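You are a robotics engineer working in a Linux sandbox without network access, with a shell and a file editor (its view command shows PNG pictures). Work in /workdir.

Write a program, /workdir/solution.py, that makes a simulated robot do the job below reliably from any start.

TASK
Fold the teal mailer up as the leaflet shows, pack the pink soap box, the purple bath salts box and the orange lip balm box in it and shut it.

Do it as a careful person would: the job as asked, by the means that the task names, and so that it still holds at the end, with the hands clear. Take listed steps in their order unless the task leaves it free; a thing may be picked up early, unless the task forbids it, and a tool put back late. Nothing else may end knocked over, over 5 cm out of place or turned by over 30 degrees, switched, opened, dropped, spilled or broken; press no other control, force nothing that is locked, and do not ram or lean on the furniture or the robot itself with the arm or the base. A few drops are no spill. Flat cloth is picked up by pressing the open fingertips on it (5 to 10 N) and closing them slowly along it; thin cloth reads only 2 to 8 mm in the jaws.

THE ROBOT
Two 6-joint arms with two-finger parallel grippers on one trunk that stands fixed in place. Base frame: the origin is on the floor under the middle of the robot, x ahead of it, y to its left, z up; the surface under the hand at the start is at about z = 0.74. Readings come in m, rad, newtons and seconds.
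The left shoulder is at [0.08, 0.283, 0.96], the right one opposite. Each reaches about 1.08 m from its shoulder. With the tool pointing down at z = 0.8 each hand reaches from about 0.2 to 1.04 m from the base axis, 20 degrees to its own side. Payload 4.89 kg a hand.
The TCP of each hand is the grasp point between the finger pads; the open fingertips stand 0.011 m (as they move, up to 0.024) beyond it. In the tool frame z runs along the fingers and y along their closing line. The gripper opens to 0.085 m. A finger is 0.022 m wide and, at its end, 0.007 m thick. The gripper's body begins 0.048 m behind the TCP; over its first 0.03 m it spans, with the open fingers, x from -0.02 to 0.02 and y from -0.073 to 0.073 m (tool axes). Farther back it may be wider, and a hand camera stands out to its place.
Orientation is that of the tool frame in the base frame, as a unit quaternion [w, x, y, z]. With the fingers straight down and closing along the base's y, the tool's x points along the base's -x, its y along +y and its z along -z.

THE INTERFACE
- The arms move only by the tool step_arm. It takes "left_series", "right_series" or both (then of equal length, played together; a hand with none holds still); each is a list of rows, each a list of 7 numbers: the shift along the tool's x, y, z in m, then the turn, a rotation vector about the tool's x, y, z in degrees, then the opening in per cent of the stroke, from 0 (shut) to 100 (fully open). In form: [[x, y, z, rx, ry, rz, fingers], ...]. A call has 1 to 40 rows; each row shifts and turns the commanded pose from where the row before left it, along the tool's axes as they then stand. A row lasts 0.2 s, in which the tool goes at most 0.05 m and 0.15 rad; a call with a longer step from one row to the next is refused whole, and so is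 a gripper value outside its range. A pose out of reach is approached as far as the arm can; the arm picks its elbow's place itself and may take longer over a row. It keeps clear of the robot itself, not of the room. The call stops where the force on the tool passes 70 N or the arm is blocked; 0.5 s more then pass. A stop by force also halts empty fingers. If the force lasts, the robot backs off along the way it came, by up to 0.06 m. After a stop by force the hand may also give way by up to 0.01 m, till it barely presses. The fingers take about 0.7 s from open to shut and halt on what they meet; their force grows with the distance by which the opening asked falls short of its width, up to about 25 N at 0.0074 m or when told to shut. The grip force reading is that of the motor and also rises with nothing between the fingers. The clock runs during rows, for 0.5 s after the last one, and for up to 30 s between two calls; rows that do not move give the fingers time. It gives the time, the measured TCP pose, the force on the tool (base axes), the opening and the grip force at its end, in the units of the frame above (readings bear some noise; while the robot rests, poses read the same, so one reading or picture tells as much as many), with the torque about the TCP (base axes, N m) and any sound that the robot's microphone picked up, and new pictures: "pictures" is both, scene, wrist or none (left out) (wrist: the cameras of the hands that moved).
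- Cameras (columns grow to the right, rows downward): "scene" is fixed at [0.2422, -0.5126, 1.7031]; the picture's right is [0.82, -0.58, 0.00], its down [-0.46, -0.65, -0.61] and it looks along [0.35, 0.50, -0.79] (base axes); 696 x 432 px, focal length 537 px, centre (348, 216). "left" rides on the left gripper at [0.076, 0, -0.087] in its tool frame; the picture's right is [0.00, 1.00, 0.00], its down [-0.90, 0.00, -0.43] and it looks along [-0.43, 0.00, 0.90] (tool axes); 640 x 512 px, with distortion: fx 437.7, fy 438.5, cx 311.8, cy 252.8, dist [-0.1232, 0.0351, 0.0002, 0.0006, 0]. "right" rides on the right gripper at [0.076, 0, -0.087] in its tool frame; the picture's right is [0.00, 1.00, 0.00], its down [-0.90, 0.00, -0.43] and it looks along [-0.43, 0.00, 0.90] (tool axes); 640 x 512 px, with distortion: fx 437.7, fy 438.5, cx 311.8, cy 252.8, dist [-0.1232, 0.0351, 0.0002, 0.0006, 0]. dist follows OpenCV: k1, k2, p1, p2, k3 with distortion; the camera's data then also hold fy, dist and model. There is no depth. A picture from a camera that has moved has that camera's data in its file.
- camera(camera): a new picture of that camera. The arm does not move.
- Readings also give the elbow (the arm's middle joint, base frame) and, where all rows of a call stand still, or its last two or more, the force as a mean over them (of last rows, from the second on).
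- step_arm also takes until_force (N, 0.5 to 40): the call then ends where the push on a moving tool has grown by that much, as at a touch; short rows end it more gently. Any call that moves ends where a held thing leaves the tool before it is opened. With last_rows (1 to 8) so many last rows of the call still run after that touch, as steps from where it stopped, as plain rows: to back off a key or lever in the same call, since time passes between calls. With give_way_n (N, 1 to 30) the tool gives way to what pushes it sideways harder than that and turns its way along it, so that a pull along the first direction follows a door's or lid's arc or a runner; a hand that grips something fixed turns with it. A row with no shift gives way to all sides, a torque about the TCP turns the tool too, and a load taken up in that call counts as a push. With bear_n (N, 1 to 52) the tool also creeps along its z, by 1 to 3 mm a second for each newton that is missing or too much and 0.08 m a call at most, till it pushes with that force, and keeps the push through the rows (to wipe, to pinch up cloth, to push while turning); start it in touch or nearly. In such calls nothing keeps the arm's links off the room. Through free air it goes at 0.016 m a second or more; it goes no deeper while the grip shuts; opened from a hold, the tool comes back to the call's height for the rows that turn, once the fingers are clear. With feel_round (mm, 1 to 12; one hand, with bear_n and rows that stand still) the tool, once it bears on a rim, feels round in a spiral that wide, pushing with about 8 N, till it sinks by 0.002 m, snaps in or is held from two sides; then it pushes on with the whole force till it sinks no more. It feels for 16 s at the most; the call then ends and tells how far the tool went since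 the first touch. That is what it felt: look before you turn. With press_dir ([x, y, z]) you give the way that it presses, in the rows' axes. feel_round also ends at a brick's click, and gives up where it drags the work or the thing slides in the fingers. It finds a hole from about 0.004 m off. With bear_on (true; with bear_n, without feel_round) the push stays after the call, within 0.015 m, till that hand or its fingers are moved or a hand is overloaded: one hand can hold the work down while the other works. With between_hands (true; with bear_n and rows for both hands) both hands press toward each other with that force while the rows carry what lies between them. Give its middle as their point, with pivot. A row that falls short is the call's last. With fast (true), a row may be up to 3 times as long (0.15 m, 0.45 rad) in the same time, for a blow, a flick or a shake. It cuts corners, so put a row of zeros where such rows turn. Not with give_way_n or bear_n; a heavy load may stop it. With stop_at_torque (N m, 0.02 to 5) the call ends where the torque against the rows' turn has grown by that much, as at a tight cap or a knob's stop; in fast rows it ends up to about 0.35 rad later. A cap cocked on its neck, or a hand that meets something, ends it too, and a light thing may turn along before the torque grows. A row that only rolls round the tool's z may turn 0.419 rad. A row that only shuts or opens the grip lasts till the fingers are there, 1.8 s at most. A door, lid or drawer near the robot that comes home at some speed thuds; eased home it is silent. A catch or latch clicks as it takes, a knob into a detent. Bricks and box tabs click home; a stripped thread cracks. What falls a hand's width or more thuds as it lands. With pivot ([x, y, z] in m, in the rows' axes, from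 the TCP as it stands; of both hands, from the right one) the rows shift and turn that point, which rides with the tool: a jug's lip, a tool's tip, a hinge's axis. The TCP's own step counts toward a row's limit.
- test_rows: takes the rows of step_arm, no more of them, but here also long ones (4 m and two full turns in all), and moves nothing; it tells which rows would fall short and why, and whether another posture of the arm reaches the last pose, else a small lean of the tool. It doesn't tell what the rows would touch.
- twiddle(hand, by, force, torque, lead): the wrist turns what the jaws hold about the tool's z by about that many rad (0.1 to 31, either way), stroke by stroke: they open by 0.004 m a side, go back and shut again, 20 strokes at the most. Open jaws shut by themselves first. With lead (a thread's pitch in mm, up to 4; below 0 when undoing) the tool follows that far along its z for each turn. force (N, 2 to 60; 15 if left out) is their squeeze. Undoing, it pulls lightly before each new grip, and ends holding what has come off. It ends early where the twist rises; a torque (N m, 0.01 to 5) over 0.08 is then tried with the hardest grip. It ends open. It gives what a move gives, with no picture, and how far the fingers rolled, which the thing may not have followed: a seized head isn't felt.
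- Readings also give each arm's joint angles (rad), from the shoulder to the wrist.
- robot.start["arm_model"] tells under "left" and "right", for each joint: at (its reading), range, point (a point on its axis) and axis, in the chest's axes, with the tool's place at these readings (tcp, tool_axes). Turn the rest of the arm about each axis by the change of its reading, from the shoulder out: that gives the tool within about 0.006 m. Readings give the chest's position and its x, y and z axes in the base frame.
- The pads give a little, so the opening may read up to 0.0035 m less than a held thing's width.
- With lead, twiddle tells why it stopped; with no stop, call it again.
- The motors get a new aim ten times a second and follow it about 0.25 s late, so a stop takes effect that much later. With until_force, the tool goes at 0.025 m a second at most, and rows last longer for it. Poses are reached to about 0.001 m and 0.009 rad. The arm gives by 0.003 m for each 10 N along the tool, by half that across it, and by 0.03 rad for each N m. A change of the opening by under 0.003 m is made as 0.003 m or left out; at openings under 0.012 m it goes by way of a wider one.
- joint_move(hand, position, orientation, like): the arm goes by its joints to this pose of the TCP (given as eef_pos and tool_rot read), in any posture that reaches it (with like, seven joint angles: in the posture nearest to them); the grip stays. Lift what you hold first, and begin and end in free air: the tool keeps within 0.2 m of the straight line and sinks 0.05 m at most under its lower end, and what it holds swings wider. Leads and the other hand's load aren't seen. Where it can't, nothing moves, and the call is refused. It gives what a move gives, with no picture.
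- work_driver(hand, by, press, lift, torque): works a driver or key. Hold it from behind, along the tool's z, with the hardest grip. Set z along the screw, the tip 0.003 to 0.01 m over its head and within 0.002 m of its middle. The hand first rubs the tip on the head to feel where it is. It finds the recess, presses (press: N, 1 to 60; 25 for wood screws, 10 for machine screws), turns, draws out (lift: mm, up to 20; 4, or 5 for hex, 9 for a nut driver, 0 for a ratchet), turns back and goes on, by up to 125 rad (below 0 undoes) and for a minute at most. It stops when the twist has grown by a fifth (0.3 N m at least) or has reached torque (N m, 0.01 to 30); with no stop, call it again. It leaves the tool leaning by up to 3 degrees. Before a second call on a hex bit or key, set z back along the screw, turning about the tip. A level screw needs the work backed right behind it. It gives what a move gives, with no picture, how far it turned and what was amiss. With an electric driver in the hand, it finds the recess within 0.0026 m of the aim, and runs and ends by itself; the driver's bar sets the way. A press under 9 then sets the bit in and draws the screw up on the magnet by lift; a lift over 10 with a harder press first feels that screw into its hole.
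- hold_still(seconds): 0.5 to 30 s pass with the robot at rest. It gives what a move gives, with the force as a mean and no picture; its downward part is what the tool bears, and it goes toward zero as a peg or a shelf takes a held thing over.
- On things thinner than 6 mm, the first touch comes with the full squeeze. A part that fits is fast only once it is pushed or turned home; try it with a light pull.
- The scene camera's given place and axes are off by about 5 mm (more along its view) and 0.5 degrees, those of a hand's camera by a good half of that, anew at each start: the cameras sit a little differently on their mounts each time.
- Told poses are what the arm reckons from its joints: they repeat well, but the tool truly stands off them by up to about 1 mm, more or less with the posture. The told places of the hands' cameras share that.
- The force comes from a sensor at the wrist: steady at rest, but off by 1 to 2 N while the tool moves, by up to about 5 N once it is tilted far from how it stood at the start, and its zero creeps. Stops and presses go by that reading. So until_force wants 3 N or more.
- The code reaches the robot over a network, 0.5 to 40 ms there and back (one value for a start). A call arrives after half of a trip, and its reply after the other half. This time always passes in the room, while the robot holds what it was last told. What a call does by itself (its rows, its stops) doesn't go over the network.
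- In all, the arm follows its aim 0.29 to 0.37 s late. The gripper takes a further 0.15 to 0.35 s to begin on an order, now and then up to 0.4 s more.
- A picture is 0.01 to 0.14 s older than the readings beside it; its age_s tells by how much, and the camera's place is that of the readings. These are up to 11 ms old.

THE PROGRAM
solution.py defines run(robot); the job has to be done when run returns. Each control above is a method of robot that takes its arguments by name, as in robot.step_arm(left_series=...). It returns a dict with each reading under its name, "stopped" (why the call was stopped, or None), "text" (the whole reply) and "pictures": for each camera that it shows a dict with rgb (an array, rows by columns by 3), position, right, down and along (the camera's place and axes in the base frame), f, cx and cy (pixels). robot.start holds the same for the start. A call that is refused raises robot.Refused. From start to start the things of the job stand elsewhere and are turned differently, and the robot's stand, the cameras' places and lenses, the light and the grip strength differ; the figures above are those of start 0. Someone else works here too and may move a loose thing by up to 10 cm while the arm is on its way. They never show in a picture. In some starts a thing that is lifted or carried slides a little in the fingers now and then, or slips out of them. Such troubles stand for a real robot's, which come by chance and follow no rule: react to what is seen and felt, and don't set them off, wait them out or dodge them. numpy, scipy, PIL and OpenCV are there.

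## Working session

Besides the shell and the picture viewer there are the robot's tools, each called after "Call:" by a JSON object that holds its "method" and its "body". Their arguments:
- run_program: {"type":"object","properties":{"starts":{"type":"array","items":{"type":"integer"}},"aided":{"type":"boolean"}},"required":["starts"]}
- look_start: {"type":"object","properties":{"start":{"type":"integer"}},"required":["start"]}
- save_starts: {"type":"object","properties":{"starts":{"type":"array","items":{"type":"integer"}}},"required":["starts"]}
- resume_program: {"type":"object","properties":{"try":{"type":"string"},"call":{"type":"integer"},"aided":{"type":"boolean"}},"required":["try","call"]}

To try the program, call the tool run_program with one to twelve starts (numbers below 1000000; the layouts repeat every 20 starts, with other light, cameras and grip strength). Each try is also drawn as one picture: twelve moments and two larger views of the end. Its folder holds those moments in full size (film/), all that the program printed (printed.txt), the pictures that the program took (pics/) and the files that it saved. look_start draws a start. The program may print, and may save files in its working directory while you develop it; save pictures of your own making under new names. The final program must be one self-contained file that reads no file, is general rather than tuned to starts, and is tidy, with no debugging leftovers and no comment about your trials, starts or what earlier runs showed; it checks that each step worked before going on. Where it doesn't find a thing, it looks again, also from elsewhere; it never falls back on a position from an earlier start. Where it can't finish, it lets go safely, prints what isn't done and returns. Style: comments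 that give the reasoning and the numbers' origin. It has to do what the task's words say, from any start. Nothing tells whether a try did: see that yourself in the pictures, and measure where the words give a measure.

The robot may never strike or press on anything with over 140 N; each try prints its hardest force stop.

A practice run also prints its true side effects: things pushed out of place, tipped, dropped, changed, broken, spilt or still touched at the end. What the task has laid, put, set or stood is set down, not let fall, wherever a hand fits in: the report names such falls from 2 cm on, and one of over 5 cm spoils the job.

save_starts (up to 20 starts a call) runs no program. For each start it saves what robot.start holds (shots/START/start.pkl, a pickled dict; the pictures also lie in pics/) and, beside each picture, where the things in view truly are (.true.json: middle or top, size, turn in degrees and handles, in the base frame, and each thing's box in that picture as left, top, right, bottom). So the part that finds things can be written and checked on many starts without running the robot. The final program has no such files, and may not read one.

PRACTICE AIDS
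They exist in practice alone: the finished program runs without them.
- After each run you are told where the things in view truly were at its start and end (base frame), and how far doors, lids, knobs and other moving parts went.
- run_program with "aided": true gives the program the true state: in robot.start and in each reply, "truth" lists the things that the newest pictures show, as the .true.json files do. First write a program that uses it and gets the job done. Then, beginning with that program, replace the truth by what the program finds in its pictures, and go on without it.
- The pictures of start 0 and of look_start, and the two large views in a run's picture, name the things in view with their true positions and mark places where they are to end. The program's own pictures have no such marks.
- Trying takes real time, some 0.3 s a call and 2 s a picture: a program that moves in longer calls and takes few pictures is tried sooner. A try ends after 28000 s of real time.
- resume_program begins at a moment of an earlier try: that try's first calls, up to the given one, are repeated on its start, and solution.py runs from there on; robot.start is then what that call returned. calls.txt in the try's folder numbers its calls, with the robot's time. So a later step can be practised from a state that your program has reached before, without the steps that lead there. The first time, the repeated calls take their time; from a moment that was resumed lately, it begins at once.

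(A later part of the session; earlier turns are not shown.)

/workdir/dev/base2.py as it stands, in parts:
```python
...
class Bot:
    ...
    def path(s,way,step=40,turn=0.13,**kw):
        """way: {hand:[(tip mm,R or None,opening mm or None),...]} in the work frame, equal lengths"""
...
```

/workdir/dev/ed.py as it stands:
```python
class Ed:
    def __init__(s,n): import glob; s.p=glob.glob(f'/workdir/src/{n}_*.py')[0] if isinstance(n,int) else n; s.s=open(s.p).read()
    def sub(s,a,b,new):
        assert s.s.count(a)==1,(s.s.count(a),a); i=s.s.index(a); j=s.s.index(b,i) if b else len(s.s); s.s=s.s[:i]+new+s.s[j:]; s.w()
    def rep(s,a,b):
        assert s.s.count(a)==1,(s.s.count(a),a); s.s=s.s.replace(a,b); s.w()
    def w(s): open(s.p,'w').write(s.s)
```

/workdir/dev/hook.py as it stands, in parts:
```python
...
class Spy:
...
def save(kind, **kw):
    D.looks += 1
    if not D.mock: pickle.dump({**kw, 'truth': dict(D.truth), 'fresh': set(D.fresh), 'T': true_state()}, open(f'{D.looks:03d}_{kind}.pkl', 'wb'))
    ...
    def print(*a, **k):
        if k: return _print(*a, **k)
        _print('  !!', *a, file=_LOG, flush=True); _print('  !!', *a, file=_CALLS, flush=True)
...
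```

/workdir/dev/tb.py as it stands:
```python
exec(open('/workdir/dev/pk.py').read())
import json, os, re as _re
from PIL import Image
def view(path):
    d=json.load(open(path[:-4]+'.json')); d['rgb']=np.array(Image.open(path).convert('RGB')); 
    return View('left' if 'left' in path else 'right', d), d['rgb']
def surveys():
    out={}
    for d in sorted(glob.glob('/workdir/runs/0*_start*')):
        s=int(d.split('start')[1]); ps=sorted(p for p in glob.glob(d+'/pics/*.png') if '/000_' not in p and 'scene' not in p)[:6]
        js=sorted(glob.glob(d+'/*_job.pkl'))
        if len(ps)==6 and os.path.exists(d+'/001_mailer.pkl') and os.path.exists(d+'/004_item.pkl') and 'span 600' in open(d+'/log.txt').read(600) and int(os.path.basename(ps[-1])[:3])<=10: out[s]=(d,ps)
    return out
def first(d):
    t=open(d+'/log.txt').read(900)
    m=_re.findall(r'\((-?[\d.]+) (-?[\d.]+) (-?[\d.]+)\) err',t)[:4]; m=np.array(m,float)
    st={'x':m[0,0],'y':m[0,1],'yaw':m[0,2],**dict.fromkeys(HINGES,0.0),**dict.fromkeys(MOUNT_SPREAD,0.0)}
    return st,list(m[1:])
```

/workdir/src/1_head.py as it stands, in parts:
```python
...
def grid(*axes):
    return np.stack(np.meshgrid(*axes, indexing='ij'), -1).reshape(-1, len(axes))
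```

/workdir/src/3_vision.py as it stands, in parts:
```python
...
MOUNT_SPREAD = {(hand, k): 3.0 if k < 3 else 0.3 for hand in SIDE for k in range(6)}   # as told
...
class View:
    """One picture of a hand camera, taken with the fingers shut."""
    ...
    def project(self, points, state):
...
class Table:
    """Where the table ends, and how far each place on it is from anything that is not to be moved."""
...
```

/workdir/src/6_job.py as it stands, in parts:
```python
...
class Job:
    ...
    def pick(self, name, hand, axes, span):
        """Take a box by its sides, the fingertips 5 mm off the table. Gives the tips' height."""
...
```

```bash
cd /workdir; sed -n '1,75p' src/3_vision.py; sed -n '312,346p' src/3_vision.py; grep -n "def survey" -A62 src/6_job.py
```

```text
# ------------------------------------------------------------------ pictures
# A state is a dict of numbers: 'x', 'y', 'yaw', an angle for each hinge, and under (hand, 0..5)
# the shift and turn by which that hand's camera sits off its told place.

MOUNT_SPREAD = {(hand, k): 3.0 if k < 3 else 0.3 for hand in SIDE for k in range(6)}   # as told


def pose_of(state):
    return np.array([state['x'], state['y'], state['yaw']])


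class View:
    """One picture of a hand camera, taken with the fingers shut."""

    def __init__(self, hand, picture):
        self.hand = hand
        self.eye = np.asarray(picture['position']) * 1000 - TABLE * Z
        self.axes = np.column_stack([picture[k] for k in ('right', 'down', 'along')])
        self.focal = np.array([picture['f'], picture.get('fy', picture['f'])])
        self.centre = np.array([picture['cx'], picture['cy']])
        self.dist = picture.get('dist', np.zeros(5))
        rgb = cv2.GaussianBlur(picture['rgb'].astype(np.float32), (0, 0), 0.8)
        red, green, blue = np.moveaxis(rgb, -1, 0)
        self.log = np.log(rgb + 8)
        self.tint = self.log[..., [0, 2]] - self.log[..., [1]]

        # The own gripper covers the picture below this line (in focal lengths from the centre).
        rows, columns = np.indices(red.shape)
        self.clear = (rows - self.centre[1]) / self.focal[1] < np.interp(
            np.abs(columns - self.centre[0]) / self.focal[0], [0.1, 0.17, 0.32, 0.8], [0.05, 0.26, 0.26, 0.57])
        self.clear[:2] = self.clear[:, :2] = self.clear[:, -2:] = False

        # Ratios of the colours hold in light and shade: the card reads 0.4 to 0.8, wood about -0.3.
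        tealness = np.clip((np.minimum(green, blue) - red) / (np.maximum(green, blue) + 6), -0.3, 0.4)
        teal = (tealness > 0.25) & (np.abs(self.tint[..., 1] + 0.05) < 0.22) & self.clear
        self.card = np.dstack([tealness, self.log[..., 1]])
        # Dull or dark places may be the other hand, and say nothing about what lies behind it.
        dull = (np.ptp(rgb, axis=-1) < 0.15 * rgb.max(-1) + 5) | (rgb.max(-1) < 50)
        self.vote = np.where(teal, 1, np.where(dull | ~self.clear, 0, -1)).astype(np.float32)
        self.coarse_vote = self.vote[::2, ::2].copy()

        # The table is the warmest large thing in view. Taking tint and brightness against it
        # removes the colour cast and the exposure.
        warmth = (red - blue) * self.clear
        table = warmth >= 0.75 * np.percentile(warmth, 97)
        self.tint -= np.median(self.tint[table], 0)
        self.lit = self.clear & (self.log[..., 0] > np.median(self.log[table][:, 0]) - 0.55)
        # The holes in the fluting of a cut edge are dark and not teal.
        self.holes = cv2.dilate(np.uint8(self.clear & ~self.lit & (tealness < 0.1)), np.ones((5, 5)))
        redness = self.tint[..., 0]
        redness = np.where(red > 242, np.clip(0, redness, redness + 0.13), redness)      # glare cuts the red off
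        like_wood = (np.abs(redness) < 0.09) & (np.abs(self.tint[..., 1] + 0.02) < 0.15)
        self.wood = self.lit & like_wood
        self.other = np.float32(self.clear & ~like_wood & (tealness < 0.25))     # neither table nor mailer

    def pose(self, state):
        mount = np.array([state[self.hand, k] for k in range(6)])
        return self.eye + self.axes @ mount[:3], self.axes @ turn(mount[3:], 1)

    def project(self, points, state):
        eye, axes = self.pose(state)
        seen = (points - eye) @ axes
        x, y = np.moveaxis(np.clip(seen[..., :2] / np.maximum(seen[..., 2:], 1), -1.5, 1.5), -1, 0)
        k1, k2, p1, p2, k3 = self.dist
        r2 = x * x + y * y
        scale = 1 + r2 * (k1 + r2 * (k2 + r2 * k3))
        return self.centre + self.focal * np.stack([x * scale + 2 * p1 * x * y + p2 * (r2 + 2 * x * x),
                                                    y * scale + 2 * p2 * x * y + p1 * (r2 + 2 * y * y)], -1)

    @staticmethod
    def pick(image, pixels):
        """The image's values at the nearest pixels, or at its border for those outside."""
        index = np.rint(np.clip(pixels, 0, (image.shape[1] - 1, image.shape[0] - 1))).astype(int)
        return image[index[..., 1], index[..., 0]]

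    return pose_of(pose)


# ------------------------------------------------------------------ the table

class Table:
    """Where the table ends, and how far each place on it is from anything that is not to be moved."""
    X, Y = np.arange(150, 1200, 5.0), np.arange(-700, 800, 5.0)

    def __init__(self, views, state, boxes):
        cells = grid(self.X, self.Y, [0])
        shape = len(self.X), len(self.Y)
        wood = np.any([view.pick(view.wood, view.project(cells, state)) for view in views], 0)
        wood = cv2.morphologyEx(np.uint8(wood).reshape(shape), cv2.MORPH_OPEN, np.ones((5, 5)))
        # The blank and the boxes, with their shadows, lie on table as well.
        flat = (cells - (state['x'], state['y'], 0)) @ turn(Z, state['yaw'])
        covered = cv2.dilate(np.uint8(panel_at(flat) >= 0).reshape(shape), np.ones((7, 7)))
        for pose in boxes:
            covered |= (np.hypot(cells[:, 0] - pose[0], cells[:, 1] - pose[1]) < 65).reshape(shape)
        labels = cv2.connectedComponents(wood | covered)[1]
        free = labels == np.argmax(np.bincount(labels[covered > 0]))
        wood = free & (wood > 0)

        self.front = np.percentile(self.X[wood.argmax(0)[wood.any(0)]], 30)
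        self.wall = np.percentile(self.Y[::-1][wood[:, ::-1].argmax(1)[wood.any(1)]], 70)
        # Before the front edge there is air: the blank may hang over it, the fingers pass.
        free |= (self.X < self.front + 20)[:, None]
        free &= self.Y < self.wall
        self.room = 5 * (cv2.distanceTransform(np.uint8(free), cv2.DIST_L2, 5)
                         - cv2.distanceTransform(np.uint8(~free), cv2.DIST_L2, 5))

    def clearance(self, points):
        return View.pick(self.room, (points[..., 1::-1] - (self.Y[0], self.X[0])) / 5)


109:    def survey(self):
110-        for shift in (0, 50, -40):
111-            views = self.overview(shift)
112-            if self.find_mailer(views, 340, 180) and all([self.find_box(name, views, (650, 50), 600) for name in ITEMS]):
113-                self.table = Table(views, self.state, self.loose.values())
114-                return
115-        raise GiveUp('could not find the mailer and the three boxes')
116-
117-    def withdraw(self):
118-        """Let go, and lift both hands straight up."""
119-        hands = self.hands
120-        for hand in SIDE:           # fingers that press on the card are spread a little too, but hold nothing
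121-            pressing = hands.width[hand] > 20 and hands.force(hand)[2] > 15
122-            if hands.opening(hand) > hands.width[hand] + 2 and not pressing:
123-                hands.grip(hand, hands.opening(hand) + 16)
124-        for _ in range(3):
125-            low = [hand for hand in SIDE if hands.tip(hand, felt=True)[2] < CLEAR - 15]
126-            try:
127-                if low:
128-                    hands.move_both({hand: hands.rising(hand, CLEAR) for hand in low})
129-                return
130-            except Blocked as why:
131-                print(f'lifting the hands: {why}')
132-
133-    def look(self):
134-        """Fit the model to pictures from the front left and the front right."""
135-        if self.hands.reading is self.last_look:
136-            return
137-        self.withdraw()
138-        x, y, _ = pose_of({**self.state, **self.expected})
139-        middle = np.array([np.clip(x, 430, 660) - 120, np.clip(y, -20, 170), 410])    # where both arms get to
140-        self.views = self.pictures({hand: ((x + 20, y, 40), middle - 140 * SIDE[hand] * V) for hand in SIDE})
141-        if not (self.find_mailer(self.views, 130, 45)
142-                or any(self.find_mailer(self.overview(shift), 340, 180) for shift in (0, 50))):
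143-            raise GiveUp('lost sight of the mailer')
144-        self.last_look = self.hands.reading
145-
146-    def look_again(self, hand):
147-        """Taking hold may shift the mailer: fit its pose to a picture from where the other hand waits."""
148-        views = [self.hands.picture(hand)]
149-        self.state = fit_edges(self.state, POSE_SPREAD, views, mailer_outline, (14, 10, 6, 3, 2))
150-        self.hands.work_in(*pose_of(self.state))
151-
152-    def card_at(self, hand, spots):
153-        """Whether a hand's camera sees card, and not the table, at these places of the mailer's frame."""
154-        view = self.hands.picture(hand)
155-        return view.pick(view.vote, view.project(carried(spots, pose_of(self.state)), self.state)).mean() > 0.5
156-
157-    def find_mailer(self, views, span, spin):
158-        self.free |= set(self.expected) & set(HINGES)
159-        state = follow_mailer(self.state, self.expected, self.free, views, span, spin)
160-        if state:
161-            self.state, self.expected, self.views = state, {}, views
162-        return bool(state)
163-
164-    def find_box(self, name, views, around, span):
165-        found = find_item(ITEMS[name], views, self.state, around, span)
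166-        if found is not None:
167-            self.loose[name] = found
168-        return found is not None
169-
170-    def calibrate(self):
171-        """A camera that sits off its told place sees the blank move as the hand rolls. Fitting one
```

```bash
cd /workdir; python3 -c "
from PIL import Image
import glob
ps=['002_left','003_right','005_left','006_right','009_left','010_right']
im=Image.new('RGB',(3*480,2*384))
for i,p in enumerate(ps):
    im.paste(Image.open(f'runs/075_start154/pics/{p}.png').resize((480,384)),((i//2)*480,(i%2)*384))
im.save('/tmp/s154.png')"; cat runs/075_start154/calls.txt | cut -c1-200 | head -45
```

```text
1 2.4 s step_arm
2 2.4 s camera
3 2.5 s camera
4 4.5 s step_arm
5 4.6 s camera
6 4.7 s camera
7 6.5 s step_arm
8 6.5 s camera
9 6.7 s camera
10 20.4 s step_arm
11 23.3 s step_arm
12 25.9 s step_arm
13 27.4 s step_arm
14 34.1 s step_arm
15 36.2 s step_arm
16 38.1 s step_arm
17 41.0 s step_arm
18 41.0 s camera
19 41.2 s camera
20 44.2 s step_arm
21 44.2 s camera
22 44.4 s camera
23 46.4 s step_arm
24 46.4 s camera
25 46.5 s camera
26 48.3 s step_arm
27 48.4 s camera
28 48.5 s camera
29 54.1 s step_arm
30 54.1 s camera
31 54.2 s camera
32 56.2 s step_arm
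33 56.2 s camera
34 56.4 s camera
35 58.2 s step_arm
36 58.2 s camera
37 58.3 s camera
```

View /tmp/s154.png

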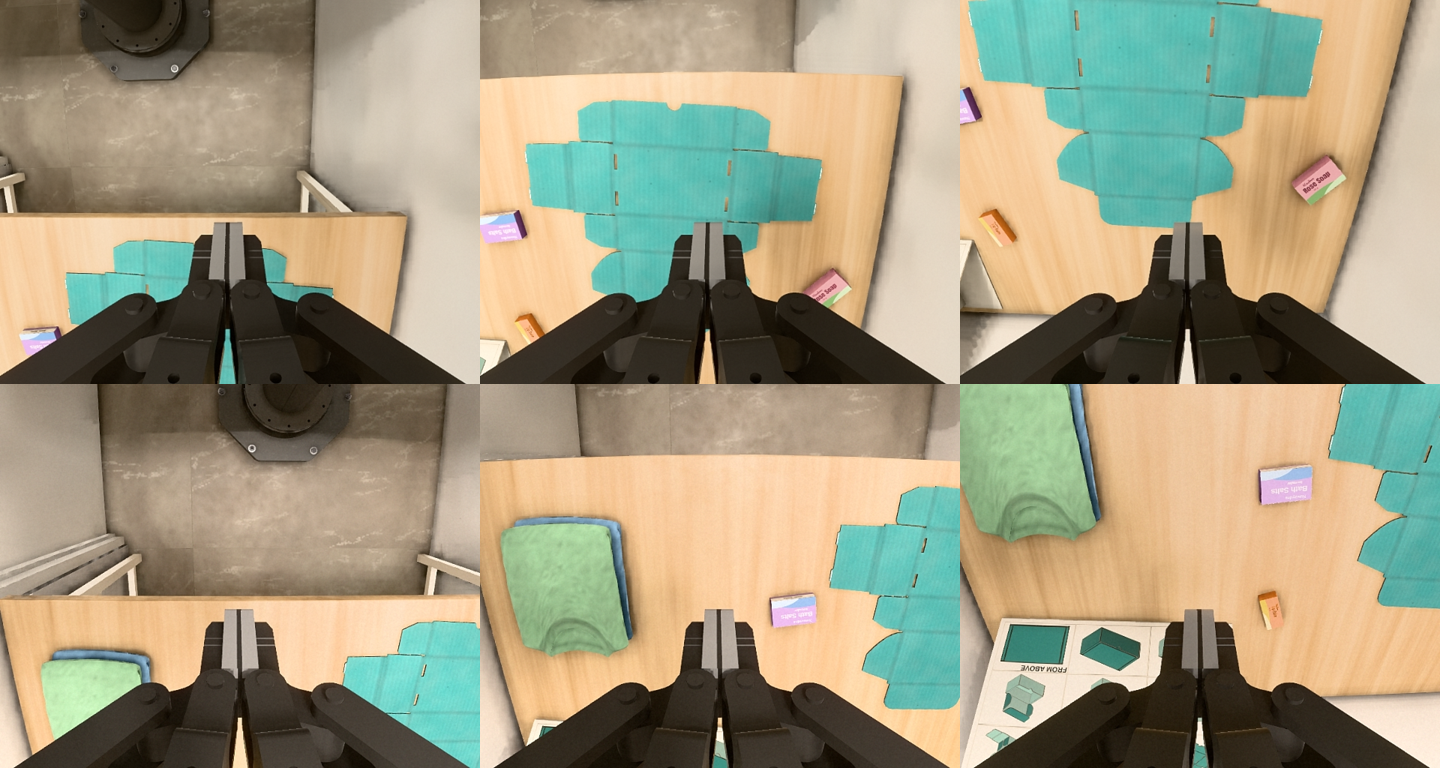

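```bash
cd /workdir; sed -n '85,108p' src/6_job.py; cat dev/pk.py; cat > /tmp/a.py <<'E'
exec(open('/workdir/dev/tb.py').read())
ps=['002_left','003_right','005_left','006_right','009_left','010_right']
im=Image.new('RGB',(3*400,2*320))
for i,p in enumerate(ps):
    v,rgb=view(f'/workdir/runs/075_start154/pics/{p}.png')
    o=rgb.copy(); o[v.wood]=(0.4*o[v.wood]+0.6*np.array([255,0,0])).astype(np.uint8)
    w=(rgb[...,0].astype(float)-rgb[...,2])*v.clear
    print(p,np.percentile(w,[50,80,90,95,97,99]), v.wood.mean())
    im.paste(Image.fromarray(o).resize((400,320)),((i//2)*400,(i%2)*320))
im.save('/tmp/s154.png')
E
python3 /tmp/a.py
```

```text
            except Blocked as why:
                print(f'{step.name}: {why}')
            self.look()

    # -------------------------------------------------------------- looking

    def pictures(self, aims):
        """Move the hands' cameras; aims gives (target, eye) in the room for each hand."""
        self.hands.work_in()
        try:
            self.hands.move_both({hand: [looking_at(*aim), Pose()] for hand, aim in aims.items()})
        except Blocked:
            pass                    # a picture tells its camera's place, wherever the hand has got to
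        return [self.hands.picture(hand) for hand in aims]

    def overview(self, shift=0):
        """Pictures of the whole table from 490 mm, each hand on its own side and well off the left wall."""
        views = []
        for x, tilt in ((380, 5), (600, 10), (800, 22)):
            targets = {LEFT: np.array([x + shift, 300, 0]), RIGHT: np.array([x + shift, -170 + 2 * shift, 0])}
            views += self.pictures({hand: (target, target + 490 * (cos(tilt) * Z - sin(tilt) * U))
                                    for hand, target in targets.items()})
        return views

import sys, pickle, glob
sys.path.insert(0,'/workdir/dev')
exec(''.join(open(f).read()+'\n' for f in sorted(glob.glob('/workdir/src/*.py'))))
def job_of(path):
    _,_,_,v,t = pickle.load(open(path,'rb'))
    j = Job.__new__(Job); vars(j).update(v); j.table = Table.__new__(Table); vars(j.table).update(t); j.table.room=j.table.room.astype(float)
    j.hands = Hands.__new__(Hands); j.hands.work_in(*pose_of(j.state)); return j
002_left [29. 41. 72. 86. 92. 96.] 0.29366455078125
003_right [ 34.  45.  74.  96. 100. 103.] 0.1629852294921875
005_left [ 31.  80.  92.  96.  98. 101.] 0.3586334228515625
006_right [ 35.  88.  95.  99. 101. 105.] 0.4660247802734375
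009_left [  0.  90.  95.  98.  99. 103.] 0.3046539306640625
010_right [ 29.  91.  95.  98. 100. 104.] 0.44398193359375
```

View /tmp/s154.png

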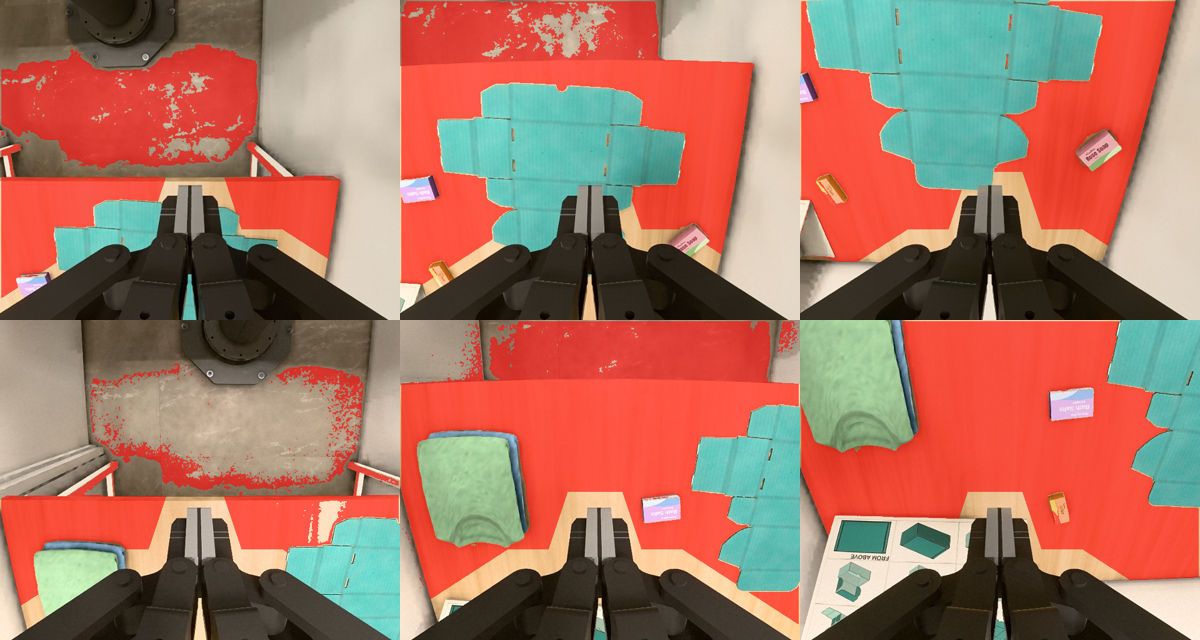

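```bash
cd /workdir; cat > dev/allsurv.py <<'E'
exec(open('/workdir/dev/tb.py').read())
def all_surveys():
    out={}
    for s,(d,ps) in surveys().items(): out[s]=(d,ps)
    for d in sorted(glob.glob('/workdir/runs/07[05-9]_start*')+glob.glob('/workdir/runs/08*_start*')):
        ps=[f'{d}/pics/{p}.png' for p in ['002_left','003_right','005_left','006_right','009_left','010_right']]
        if not all(map(os.path.exists,ps)): ps=sorted(p for p in glob.glob(d+'/pics/*.png') if '/000_' not in p and 'scene' not in p)[:6]
        out[int(d.split('start')[1])]=(d,ps)
    return dict(sorted(out.items(), key=lambda kv:(kv[0]%20,kv[0])))
E
cat > /tmp/a.py <<'E'
exec(open('/workdir/dev/allsurv.py').read())
S=all_surveys(); print(len(S), list(S))
from PIL import ImageDraw
W,H=200,110
im=Image.new('RGB',(8*W,((len(S)+7)//8)*H))
for i,(s,(d,ps)) in enumerate(S.items()):
    a=Image.open(ps[1]).crop((0,0,640,352)).resize((W,H)); ImageDraw.Draw(a).text((2,2),str(s),fill=(255,255,0))
    im.paste(a,((i%8)*W,(i//8)*H))
im.save('/tmp/all.png')
E
python3 /tmp/a.py; ls shots | tr '\n' ' '
```

```text
51 [0, 100, 1, 101, 2, 22, 102, 142, 3, 23, 123, 4, 24, 124, 5, 105, 6, 26, 126, 7, 107, 8, 108, 9, 109, 10, 30, 130, 11, 111, 151, 12, 112, 132, 13, 33, 133, 34, 114, 154, 35, 115, 36, 136, 37, 137, 38, 118, 19, 39, 139]
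0 1 10 11 12 13 14 15 16 17 18 19 2 3 4 5 6 7 8 9 
```

View /tmp/all.png

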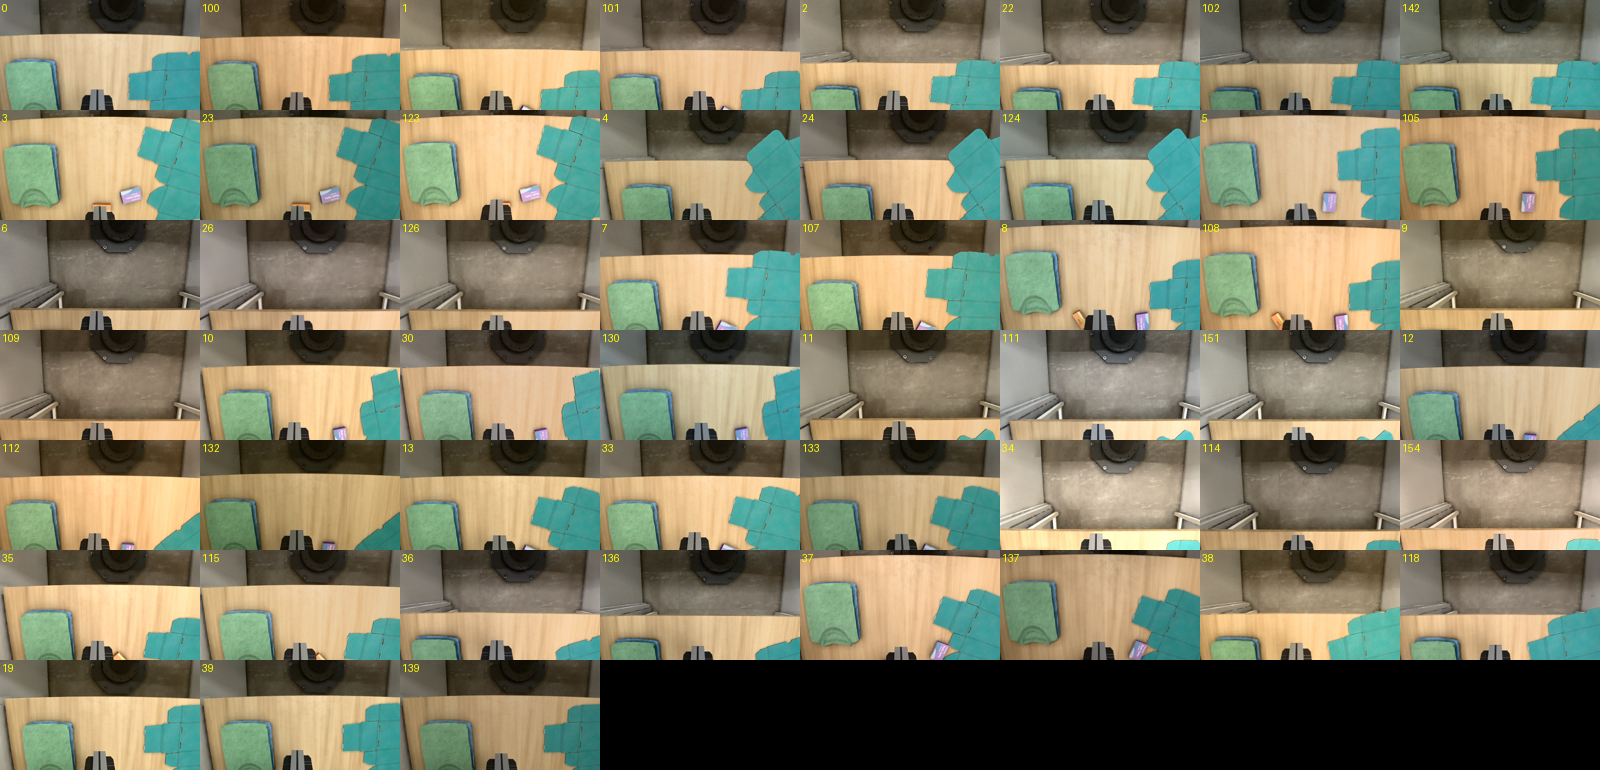

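```bash
cd /workdir; grep -n "\.wood\|\.front\b\|\.wall\b\|\.lit\b\|\.other\b" src/*.py | cut -c1-190; cat > /tmp/a.py <<'E'
exec(open('/workdir/dev/allsurv.py').read())
S=all_surveys()
st={**dict.fromkeys(MOUNT_SPREAD,0.0)}
X=np.arange(150,1200,5.0); Y=np.arange(-700,800,5.0); cells=grid(X,Y,[0]); shape=len(X),len(Y)
for s,(d,ps) in S.items():
    steps=[];ws=[];oks=[];olds=[]
    for p in ps:
        v,rgb=view(p); rgb=cv2.GaussianBlur(rgb.astype(np.float32),(0,0),0.8)
        w=(rgb[...,0]-rgb[...,2])*v.clear; tb=w>=0.75*np.percentile(w,97); w=w/np.median(w[tb])
        px=v.project(cells,st); ws.append(v.pick(w,px).reshape(shape)); oks.append(v.pick(v.clear,px).reshape(shape)); olds.append(v.pick(v.wood,px).reshape(shape))
    ws=np.array(ws);oks=np.array(oks);olds=np.array(olds)
    band=(Y>-400)&(Y<400)
    dw=np.where(oks[:,4:]&oks[:,:-4],np.clip(ws[:,4:],0,1.1)-np.clip(ws[:,:-4],0,1.1),np.nan)[:,:,band]
    n=np.isfinite(dw).sum((0,2))
    import warnings; warnings.simplefilter('ignore')
    prof=np.nanmedian(dw.transpose(1,0,2).reshape(len(X)-4,-1),1); prof[n<30]=0
    i=np.nanargmax(prof); fr=X[i+2]
    second=np.nanmax(np.where(np.abs(X[2:-2]-fr)>30,prof,0))
    fl=oks&(X<fr-25)[None,:,None]&band[None,None]
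    tbm=oks&olds&(X>fr+25)[None,:,None]&band[None,None]
    print(s,'front',fr,'step %.2f 2nd %.2f'%(prof[i],second),'floor',np.round(np.percentile(ws[fl],[50,90,99]),2) if fl.sum()>50 else '-', 'oldwood on floor %.2f'%(olds[fl].mean() if fl.sum() else 0),'table',np.round(np.percentile(ws[tbm],[0.2,1,5]),2))
E
python3 /tmp/a.py
```

```text
src/3_vision.py:47:        self.lit = self.clear & (self.log[..., 0] > np.median(self.log[table][:, 0]) - 0.55)
src/3_vision.py:49:        self.holes = cv2.dilate(np.uint8(self.clear & ~self.lit & (tealness < 0.1)), np.ones((5, 5)))
src/3_vision.py:53:        self.wood = self.lit & like_wood
src/3_vision.py:54:        self.other = np.float32(self.clear & ~like_wood & (tealness < 0.25))     # neither table nor mailer
src/3_vision.py:269:    masks = [np.float32(((view.tint > item.tint[0]) & (view.tint < item.tint[1])).all(-1) & view.lit)
src/3_vision.py:299:                      + values(view.other, inside).mean(1) - values(view.other, beside).mean(1))
src/3_vision.py:324:        wood = np.any([view.pick(view.wood, view.project(cells, state)) for view in views], 0)
src/3_vision.py:335:        self.front = np.percentile(self.X[wood.argmax(0)[wood.any(0)]], 30)
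src/3_vision.py:336:        self.wall = np.percentile(self.Y[::-1][wood[:, ::-1].argmax(1)[wood.any(1)]], 70)
src/3_vision.py:338:        free |= (self.X < self.front + 20)[:, None]
src/3_vision.py:339:        free &= self.Y < self.wall
src/6_job.py:189:        x = max(450, table.front + 145)
src/6_job.py:190:        places = np.array([(x, 110, -90), (x, 110, -90) if x < 510 else (max(510, table.front + 45), 160, -90),
src/6_job.py:191:                           (min(x, max(560, table.front + 100)), table.wall - 560, -90)])
src/6_job.py:213:            for spot in grid(self.table.front + np.arange(130, 420, 40), self.table.wall - np.arange(280, 481, 40), [0]):
src/6_job.py:519:            max(wrist[1] + (180 if hand == LEFT else 60), body[:, 1].max()) + 20 - self.table.wall,
src/6_job.py:546:        grasp = self.grasps(name, pose, [RIGHT if pose[1] < self.table.wall - 550 - 100 else LEFT], (0, 2), [LID_LEAN])[0]
src/6_job.py:557:            hand = RIGHT if y < self.table.wall - 650 else LEFT
src/6_job.py:558:            eye = np.array([min(x - 130, 720), min(y, self.table.wall - 260), 390])
src/6_job.py:613:        spots = grid(np.arange(max(360, table.front + 60), 940, 20), np.arange(-300, table.wall - 60, 20))
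0 front 295.0 step 0.73 2nd 0.02 floor [0.25 0.32 0.36] oldwood on floor 0.00 table [0.45 0.65 0.83]
100 front 295.0 step 0.65 2nd 0.10 floor [0.34 0.41 0.44] oldwood on floor 0.00 table [0.57 0.68 0.85]
1 front 345.0 step 0.56 2nd 0.07 floor [0.36 0.41 0.43] oldwood on floor 0.00 table [0.59 0.7  0.85]
101 front 350.0 step 0.61 2nd 0.07 floor [0.3  0.35 0.37] oldwood on floor 0.00 table [0.58 0.7  0.85]
2 front 395.0 step 0.55 2nd 0.04 floor [0.35 0.38 0.4 ] oldwood on floor 0.01 table [0.55 0.67 0.8 ]
22 front 400.0 step 0.61 2nd 0.02 floor [0.3  0.34 0.36] oldwood on floor 0.00 table [0.5  0.66 0.79]
102 front 395.0 step 0.73 2nd 0.02 floor [0.25 0.29 0.35] oldwood on floor 0.00 table [0.54 0.66 0.8 ]
142 front 400.0 step 0.70 2nd 0.01 floor [0.28 0.34 0.38] oldwood on floor 0.00 table [0.53 0.67 0.81]
3 front 200.0 step 0.65 2nd 0.04 floor - oldwood on floor 0.00 table [0.62 0.73 0.87]
23 front 205.0 step 0.68 2nd 0.06 floor - oldwood on floor 0.00 table [0.6  0.73 0.87]
123 front 200.0 step 0.49 2nd 0.13 floor - oldwood on floor 0.00 table [0.57 0.7  0.83]Traceback (most recent call last):
  File "/tmp/a.py", line 21, in <module>
    print(s,'front',fr,'step %.2f 2nd %.2f'%(prof[i],second),'floor',np.round(np.percentile(ws[fl],[50,90,99]),2) if fl.sum()>50 else '-', 'oldwood on floor %.2f'%(olds[fl].mean() if fl.sum() else 0),'table',np.round(np.percentile(ws[tbm],[0.2,1,5]),2))
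                                                                                                                                                                                                                         ~~~~~~~~~~~~~^^^^^^^^^^^^^^^^^^^
    return _quantile_unchecked(
        a, q, axis, out, overwrite_input, method, keepdims, weights)
    return _ureduce(a,
                    func=_quantile_ureduce_func,
    ...<5 lines>...
                    overwrite_input=overwrite_input,
                    method=method)
    r = func(a, **kwargs)
    result = _quantile(arr,
                       quantiles=q,
    ...<2 lines>...
                       out=out,
                       weights=wgt)
    slices_having_nans = np.isnan(arr[-1, ...])
                                  ~~~^^^^^^^^^
IndexError: index -1 is out of bounds for axis 0 with size 0
```

```bash
cd /workdir; sed -i "s/np.round(np.percentile(ws\[tbm\],\[0.2,1,5\]),2))/np.round(np.percentile(ws[tbm],[0.2,1,5]),2) if tbm.sum() else '-', 'n',n[i])/" /tmp/a.py; python3 /tmp/a.py | tail -n +12 | sed 's/oldwood on floor/ow/'
```

```text
4 front 1055.0 step 0.06 2nd 0.03 floor [0.8  1.05 1.11] ow 0.53 table - n 172
24 front 1060.0 step 0.05 2nd 0.03 floor [0.85 1.07 1.12] ow 0.53 table - n 171
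124 front 190.0 step 0.03 2nd 0.02 floor - ow 0.00 table [0.44 0.62 0.8 ] n 75
5 front 195.0 step 0.73 2nd 0.05 floor - ow 0.00 table [0.47 0.62 0.83] n 166
105 front 195.0 step 0.68 2nd 0.09 floor - ow 0.00 table [0.61 0.71 0.85] n 205
6 front 495.0 step 0.70 2nd 0.02 floor [0.27 0.31 0.34] ow 0.00 table [0.51 0.67 0.79] n 380
26 front 500.0 step 0.69 2nd 0.01 floor [0.31 0.34 0.36] ow 0.00 table [0.53 0.68 0.82] n 380
126 front 500.0 step 0.60 2nd 0.01 floor [0.35 0.4  0.44] ow 0.04 table [0.54 0.67 0.82] n 379
7 front 295.0 step 0.57 2nd 0.06 floor [0.29 0.36 0.39] ow 0.00 table [0.6  0.7  0.85] n 209
107 front 295.0 step 0.51 2nd 0.12 floor [0.34 0.4  0.42] ow 0.00 table [0.6  0.7  0.86] n 210
8 front 200.0 step 0.75 2nd 0.04 floor - ow 0.00 table [0.55 0.7  0.84] n 204
108 front 205.0 step 0.65 2nd 0.09 floor - ow 0.00 table [0.59 0.72 0.85] n 205
9 front 495.0 step 0.54 2nd 0.01 floor [0.41 0.45 0.47] ow 0.05 table [0.57 0.7  0.86] n 380
109 front 500.0 step 0.63 2nd 0.02 floor [0.34 0.41 0.44] ow 0.00 table [0.53 0.67 0.83] n 380
10 front 295.0 step 0.65 2nd 0.10 floor [0.29 0.35 0.39] ow 0.00 table [0.55 0.69 0.85] n 209
30 front 295.0 step 0.59 2nd 0.09 floor [0.29 0.36 0.39] ow 0.00 table [0.53 0.67 0.83] n 210
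130 front 290.0 step 0.75 2nd 0.02 floor [0.18 0.28 0.36] ow 0.00 table [0.42 0.65 0.84] n 209
11 front 495.0 step 0.59 2nd 0.01 floor [0.37 0.42 0.45] ow 0.02 table [0.59 0.68 0.83] n 379
111 front 495.0 step 0.75 2nd 0.01 floor [0.12 0.25 0.28] ow 0.00 table [0.48 0.62 0.78] n 380
151 front 495.0 step 0.67 2nd 0.01 floor [0.27 0.32 0.36] ow 0.01 table [0.49 0.67 0.83] n 382
12 front 300.0 step 0.72 2nd 0.04 floor [0.21 0.29 0.37] ow 0.00 table [0.51 0.7  0.85] n 211
112 front 295.0 step 0.60 2nd 0.10 floor [0.35 0.42 0.47] ow 0.00 table [0.63 0.73 0.87] n 210
132 front 295.0 step 0.62 2nd 0.09 floor [0.37 0.42 0.46] ow 0.00 table [0.59 0.72 0.86] n 210
13 front 300.0 step 0.66 2nd 0.07 floor [0.31 0.38 0.42] ow 0.00 table [0.55 0.69 0.83] n 210
33 front 295.0 step 0.60 2nd 0.09 floor [0.3  0.38 0.41] ow 0.00 table [0.59 0.69 0.8 ] n 210
133 front 295.0 step 0.69 2nd 0.02 floor [0.23 0.34 0.4 ] ow 0.00 table [0.49 0.63 0.79] n 208
34 front 495.0 step 0.51 2nd 0.03 floor [0.37 0.47 0.5 ] ow 0.02 table [0.5  0.57 0.7 ] n 379
114 front 495.0 step 0.69 2nd 0.01 floor [0.32 0.35 0.37] ow 0.00 table [0.55 0.7  0.86] n 380
154 front 495.0 step 0.38 2nd 0.03 floor [0.44 0.49 0.52] ow 0.38 table [0.5  0.71 0.81] n 381
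35 front 300.0 step 0.62 2nd 0.08 floor [0.29 0.38 0.43] ow 0.00 table [0.49 0.65 0.82] n 210
115 front 295.0 step 0.61 2nd 0.08 floor [0.27 0.35 0.39] ow 0.00 table [0.48 0.61 0.82] n 210
36 front 395.0 step 0.70 2nd 0.06 floor [0.26 0.3  0.32] ow 0.00 table [0.47 0.71 0.86] n 215
136 front 400.0 step 0.71 2nd 0.04 floor [0.27 0.3  0.33] ow 0.00 table [0.53 0.69 0.87] n 216
37 front 200.0 step 0.74 2nd 0.08 floor - ow 0.00 table [0.52 0.64 0.84] n 204
137 front 200.0 step 0.73 2nd 0.08 floor - ow 0.00 table [0.55 0.68 0.85] n 204
38 front 395.0 step 0.43 2nd 0.09 floor [0.38 0.44 0.47] ow 0.01 table [0.55 0.7  0.85] n 215
118 front 395.0 step 0.66 2nd 0.06 floor [0.27 0.31 0.33] ow 0.00 table [0.54 0.67 0.86] n 215
19 front 300.0 step 0.64 2nd 0.07 floor [0.34 0.4  0.42] ow 0.00 table [0.54 0.7  0.86] n 209
39 front 295.0 step 0.72 2nd 0.02 floor [0.25 0.33 0.36] ow 0.00 table [0.49 0.68 0.86] n 210
139 front 300.0 step 0.65 2nd 0.07 floor [0.31 0.36 0.39] ow 0.00 table [0.57 0.67 0.85] n 209
```

```bash
cd /workdir; cp src/3_vision.py dev/3_vision_075.py; cp solution.py dev/solution_075.py; cat > /tmp/e.py <<'E'
exec(open('/workdir/dev/ed.py').read())
p='/workdir/src/3_vision.py'; s=open(p).read()
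def rep(a,b):
    global s
    assert s.count(a)==1,a
    s=s.replace(a,b)
rep("""        self.tint -= np.median(self.tint[table], 0)
""","""        self.warmth = warmth / np.median(warmth[table])
        self.tint -= np.median(self.tint[table], 0)
""")
rep("""        self.wood = self.lit & like_wood
""","""        self.wood = self.lit & like_wood & (self.warmth > 0.6)     # floor and walls reach half of its warmth
""")
rep("""        wood = np.any([view.pick(view.wood, view.project(cells, state)) for view in views], 0)
        wood = cv2.morphologyEx(np.uint8(wood).reshape(shape), cv2.MORPH_OPEN, np.ones((5, 5)))
""","""        pixels = [view.project(cells, state).reshape(*shape, 2) for view in views]
        wood = np.any([view.pick(view.wood, where) for view, where in zip(views, pixels)], 0)
        wood = cv2.morphologyEx(np.uint8(wood), cv2.MORPH_OPEN, np.ones((5, 5)))
        wood[self.X < self.floor_end(views, pixels)] = 0
""")
rep("""    def clearance(self, points):
""","""    def floor_end(self, views, pixels):
        \"\"\"In a bright, warm light the floor can pass for wood. But only at the table's front edge does
        the warmth step up along a whole line across the room: by 0.4 and more, elsewhere by 0.15 at most.\"\"\"
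        warmth = np.hstack([np.where(view.pick(view.clear & (view.vote < 1), where), view.pick(view.warmth, where),
                                     np.nan)[:, np.abs(self.Y) < 400] for view, where in zip(views, pixels)])
        rises = [row[np.isfinite(row)] for row in warmth[4:] - warmth[:-4]]
        steps = [np.median(row) if len(row) > 30 else 0 for row in rises]
        return self.X[np.argmax(steps) + 2] - 10 if max(steps) > 0.25 else 0

    def clearance(self, points):
""")
open(p,'w').write(s)
E
python3 /tmp/e.py
cat > dev/tabletest.py <<'E'
exec(open('/workdir/dev/allsurv.py').read())
import sys
S=all_surveys()
NEW=(View,Table)
old={}; exec(''.join(open(f).read()+'\n' for f in ['/workdir/src/1_head.py','/workdir/src/2_model.py','/workdir/dev/3_vision_075.py']),old)
def load(p,gain=1,cast=(1,1,1)):
    d=json.load(open(p[:-4]+'.json')); rgb=np.array(Image.open(p).convert('RGB')).astype(float)
    d['rgb']=np.clip(rgb*gain*np.array(cast),0,255).astype(np.uint8); return ('left' if 'left' in p else 'right'),d
lay={s%20:first(d) for s,(d,ps) in S.items() if os.path.exists(d+'/log.txt')}
for s,(d,ps) in S.items():
    if s%20 not in lay: print(s,'no pose'); continue
    st,bx=lay[s%20]; r=[]
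    t=old['Table']([old['View'](*load(p)) for p in ps],st,bx); r.append('old %d/%d'%(t.front,t.wall)); ro=t.room
    for g,c in ((1,(1,1,1)),(1.15,(1.05,1,0.92)),(0.7,(0.95,1,1.08))):
        t=Table([View(*load(p,g,c)) for p in ps],st,bx); r.append('%d/%d'%(t.front,t.wall))
        if g==1: r.append('lost %.3f gained %.3f'%(((ro>0)&(t.room<=0)).mean(),((ro<=0)&(t.room>0)).mean()))
    print(s,*r,flush=True)
E
python3 dev/tabletest.py
```

```text
0 old 295/585 295/585 lost 0.002 gained 0.000 295/585 295/585
100 old 300/585 300/585 lost 0.001 gained 0.000 300/585 300/585
1 old 345/585 350/585 lost 0.000 gained 0.001 350/585 350/585
101 old 345/585 345/585 lost 0.001 gained 0.000 345/585 345/580
2 old 395/590 395/590 lost 0.001 gained 0.000 395/590 395/590
22 old 400/580 400/580 lost 0.001 gained 0.000 400/580 400/580
102 old 395/585 400/585 lost 0.001 gained 0.001 400/585 400/585
142 old 395/590 400/590 lost 0.001 gained 0.001 400/590 400/590
3 old 200/575 200/575 lost 0.000 gained 0.000 200/575 200/575
23 old 205/585 205/585 lost 0.001 gained 0.000 205/585 205/585
123 old 195/580 200/580 lost 0.001 gained 0.001 200/565 205/585
4 old 350/630 350/630 lost 0.001 gained 0.000 350/630 350/630
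24 old 350/630 350/630 lost 0.002 gained 0.000 350/630 350/630
124 old 345/640 350/640 lost 0.002 gained 0.001 350/640 350/640
5 old 200/585 200/585 lost 0.002 gained 0.000 200/585 200/585
105 old 195/580 200/580 lost 0.000 gained 0.001 200/580 200/580
6 old 495/640 495/635 lost 0.004 gained 0.000 495/635 495/635
26 old 495/635 500/630 lost 0.004 gained 0.001 495/635 500/630
126 old 495/640 500/640 lost 0.001 gained 0.001 495/640 500/640
7 old 295/590 295/585 lost 0.003 gained 0.000 295/590 295/590
107 old 300/585 300/585 lost 0.001 gained 0.000 300/585 300/585
8 old 200/585 200/585 lost 0.001 gained 0.000 200/585 200/585
108 old 205/580 205/580 lost 0.000 gained 0.000 205/580 205/580
9 old 490/585 490/585 lost 0.001 gained 0.000 490/585 490/585
109 old 495/585 495/585 lost 0.001 gained 0.000 495/585 495/585
10 old 300/635 300/635 lost 0.001 gained 0.000 300/635 300/635
30 old 305/635 305/635 lost 0.001 gained 0.000 305/635 305/635
130 old 300/640 300/640 lost 0.001 gained 0.000 300/640 300/640
11 old 490/635 490/635 lost 0.000 gained 0.000 490/635 490/635
111 old 495/635 495/635 lost 0.002 gained 0.000 495/635 495/635
151 old 495/635 495/635 lost 0.001 gained 0.000 495/635 495/635
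12 old 300/585 300/585 lost 0.001 gained 0.000 300/585 305/585
112 old 300/585 300/585 lost 0.000 gained 0.000 300/585 300/585
132 old 295/585 295/585 lost 0.001 gained 0.000 295/585 295/585
13 old 300/585 300/585 lost 0.001 gained 0.000 300/585 300/585
33 old 305/585 305/585 lost 0.001 gained 0.000 305/570 305/585
133 old 300/585 300/580 lost 0.004 gained 0.000 300/580 300/580
34 old 490/580 490/580 lost 0.001 gained 0.000 250/580 495/580
114 old 495/580 495/580 lost 0.001 gained 0.000 495/580 495/580
154 old 300/575 490/575 lost 0.002 gained 0.085 490/575 490/575
35 old 300/630 300/630 lost 0.002 gained 0.000 300/630 300/630
115 old 295/635 300/635 lost 0.002 gained 0.001 295/635 300/635
36 old 395/585 395/585 lost 0.001 gained 0.000 395/585 395/585
136 old 395/585 400/585 lost 0.002 gained 0.001 395/585 400/585
37 old 205/580 205/580 lost 0.001 gained 0.000 205/580 205/580
137 old 200/585 200/585 lost 0.000 gained 0.000 200/585 200/585
38 old 395/585 395/585 lost 0.001 gained 0.000 395/585 395/585
118 old 400/585 400/580 lost 0.004 gained 0.000 400/585 400/580
19 old 300/635 300/635 lost 0.001 gained 0.000 300/635 300/635
39 old 300/640 300/640 lost 0.001 gained 0.000 300/640 300/640
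139 old 305/640 305/640 lost 0.001 gained 0.000 305/640 305/640
```

```bash
cd /workdir; cat > /tmp/a.py <<'E'
exec(open('/workdir/dev/allsurv.py').read())
S=all_surveys()
def load(p,gain=1,cast=(1,1,1)):
    d=json.load(open(p[:-4]+'.json')); rgb=np.array(Image.open(p).convert('RGB')).astype(float)
    d['rgb']=np.clip(rgb*gain*np.array(cast),0,255).astype(np.uint8); return ('left' if 'left' in p else 'right'),d
lay={s%20:first(d) for s,(d,ps) in S.items() if os.path.exists(d+'/log.txt')}
X,Y=Table.X,Table.Y; cells=grid(X,Y,[0]); shape=len(X),len(Y)
R={}
for s,(d,ps) in S.items():
    st,_=lay[s%20]; o=[]
    for g,c in ((1,(1,1,1)),(1.15,(1.05,1,0.92)),(1.3,(1.05,1,0.92))):
        views=[View(*load(p,g,c)) for p in ps]; pixels=[v.project(cells,st).reshape(*shape,2) for v in views]
        for nm,f in (('w',lambda v:v.warmth),('r',lambda v:v.log[...,0]),('g',lambda v:v.log[...,1]),('w+r',lambda v:v.warmth+v.log[...,0]),('w+g',lambda v:v.warmth+v.log[...,1])):
            w=np.hstack([np.where(v.pick(v.clear&(v.vote<1),q),v.pick(f(v),q),np.nan)[:,np.abs(Y)<400] for v,q in zip(views,pixels)])
            rises=[r[np.isfinite(r)] for r in w[4:]-w[:-4]]; steps=np.array([np.median(r) if len(r)>30 else 0 for r in rises])
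            xs=X[2:-2]; steps[xs>st['x']]=0
            if g==1 and nm=='w': true=xs[steps.argmax()]
            near=np.abs(xs-true)<=25
            R.setdefault((g,nm),[]).append((steps[near].max(),steps[~near].max(),s,xs[steps.argmax()]-true))
for k,v in R.items():
    v=np.array(v); i=v[:,0].argmin(); j=v[:,1].argmax()
    print(k,'min true %.2f (%d)'%(v[i,0],v[i,2]),'max other %.2f (%d)'%(v[j,1],v[j,2]),'wrong',[int(a) for a in v[v[:,0]<=v[:,1],2]],'offset',v[:,3].min(),v[:,3].max())
print({k:round(v[0]['x']) for k,v in sorted(lay.items())})
E
python3 /tmp/a.py
```

```text
(1, 'w') min true 0.38 (154) max other 0.03 (34) wrong [] offset 0.0 0.0
(1, 'r') min true 0.41 (154) max other 0.40 (114) wrong [] offset -5.0 10.0
(1, 'g') min true 0.36 (154) max other 0.43 (114) wrong [] offset -5.0 10.0
(1, 'w+r') min true 0.88 (154) max other 0.41 (114) wrong [] offset -5.0 10.0
(1, 'w+g') min true 0.84 (154) max other 0.44 (114) wrong [] offset -5.0 10.0
(1.15, 'w') min true 0.12 (154) max other 0.09 (34) wrong [] offset -10.0 10.0
(1.15, 'r') min true 0.24 (154) max other 0.41 (114) wrong [34, 154] offset -240.0 10.0
(1.15, 'g') min true 0.36 (154) max other 0.44 (114) wrong [] offset -5.0 10.0
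(1.15, 'w+r') min true 0.36 (154) max other 0.46 (114) wrong [34, 154] offset -240.0 5.0
(1.15, 'w+g') min true 0.46 (154) max other 0.49 (114) wrong [] offset -5.0 5.0
(1.3, 'w') min true 0.07 (154) max other 0.12 (34) wrong [154] offset -240.0 5.0
(1.3, 'r') min true 0.12 (154) max other 0.41 (114) wrong [2, 9, 34, 154, 38] offset -240.0 10.0
(1.3, 'g') min true 0.28 (154) max other 0.45 (114) wrong [34, 154] offset -240.0 10.0
(1.3, 'w+r') min true 0.12 (154) max other 0.48 (34) wrong [34, 154] offset -240.0 10.0
(1.3, 'w+g') min true 0.14 (34) max other 0.50 (114) wrong [34, 154] offset -240.0 5.0
{0: 475, 1: 541, 2: 510, 3: 342, 4: 495, 5: 347, 6: 746, 7: 405, 8: 424, 9: 739, 10: 540, 11: 747, 12: 585, 13: 477, 14: 665, 15: 544, 16: 612, 17: 457, 18: 503, 19: 444}
```

```bash
cd /workdir; sed -i "s/steps\[~near\].max(),s,xs\[steps.argmax()\]-true/steps[xs>true+25].max(),s,xs[np.flatnonzero(steps>0.17)[-1]]-true if (steps>0.17).any() else -999/" /tmp/a.py; python3 /tmp/a.py | head -15
```

```text
(1, 'w') min true 0.38 (154) max other 0.02 (111) wrong [] offset 5.0 15.0
(1, 'r') min true 0.41 (154) max other 0.01 (137) wrong [] offset 5.0 15.0
(1, 'g') min true 0.36 (154) max other 0.01 (137) wrong [] offset 5.0 15.0
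(1, 'w+r') min true 0.88 (154) max other 0.02 (137) wrong [] offset 5.0 15.0
(1, 'w+g') min true 0.84 (154) max other 0.03 (137) wrong [] offset 5.0 15.0
(1.15, 'w') min true 0.12 (154) max other 0.05 (2) wrong [] offset -999.0 15.0
(1.15, 'r') min true 0.24 (154) max other 0.01 (137) wrong [] offset 5.0 15.0
(1.15, 'g') min true 0.36 (154) max other 0.01 (137) wrong [] offset 5.0 15.0
(1.15, 'w+r') min true 0.36 (154) max other 0.05 (2) wrong [] offset 0.0 15.0
(1.15, 'w+g') min true 0.46 (154) max other 0.02 (2) wrong [] offset 5.0 15.0
(1.3, 'w') min true 0.07 (154) max other 0.06 (2) wrong [] offset -999.0 15.0
(1.3, 'r') min true 0.12 (154) max other 0.00 (0) wrong [] offset -230.0 15.0
(1.3, 'g') min true 0.28 (154) max other 0.01 (137) wrong [] offset 5.0 15.0
(1.3, 'w+r') min true 0.12 (154) max other 0.06 (2) wrong [] offset -205.0 15.0
(1.3, 'w+g') min true 0.14 (34) max other 0.05 (124) wrong [] offset -205.0 15.0
```

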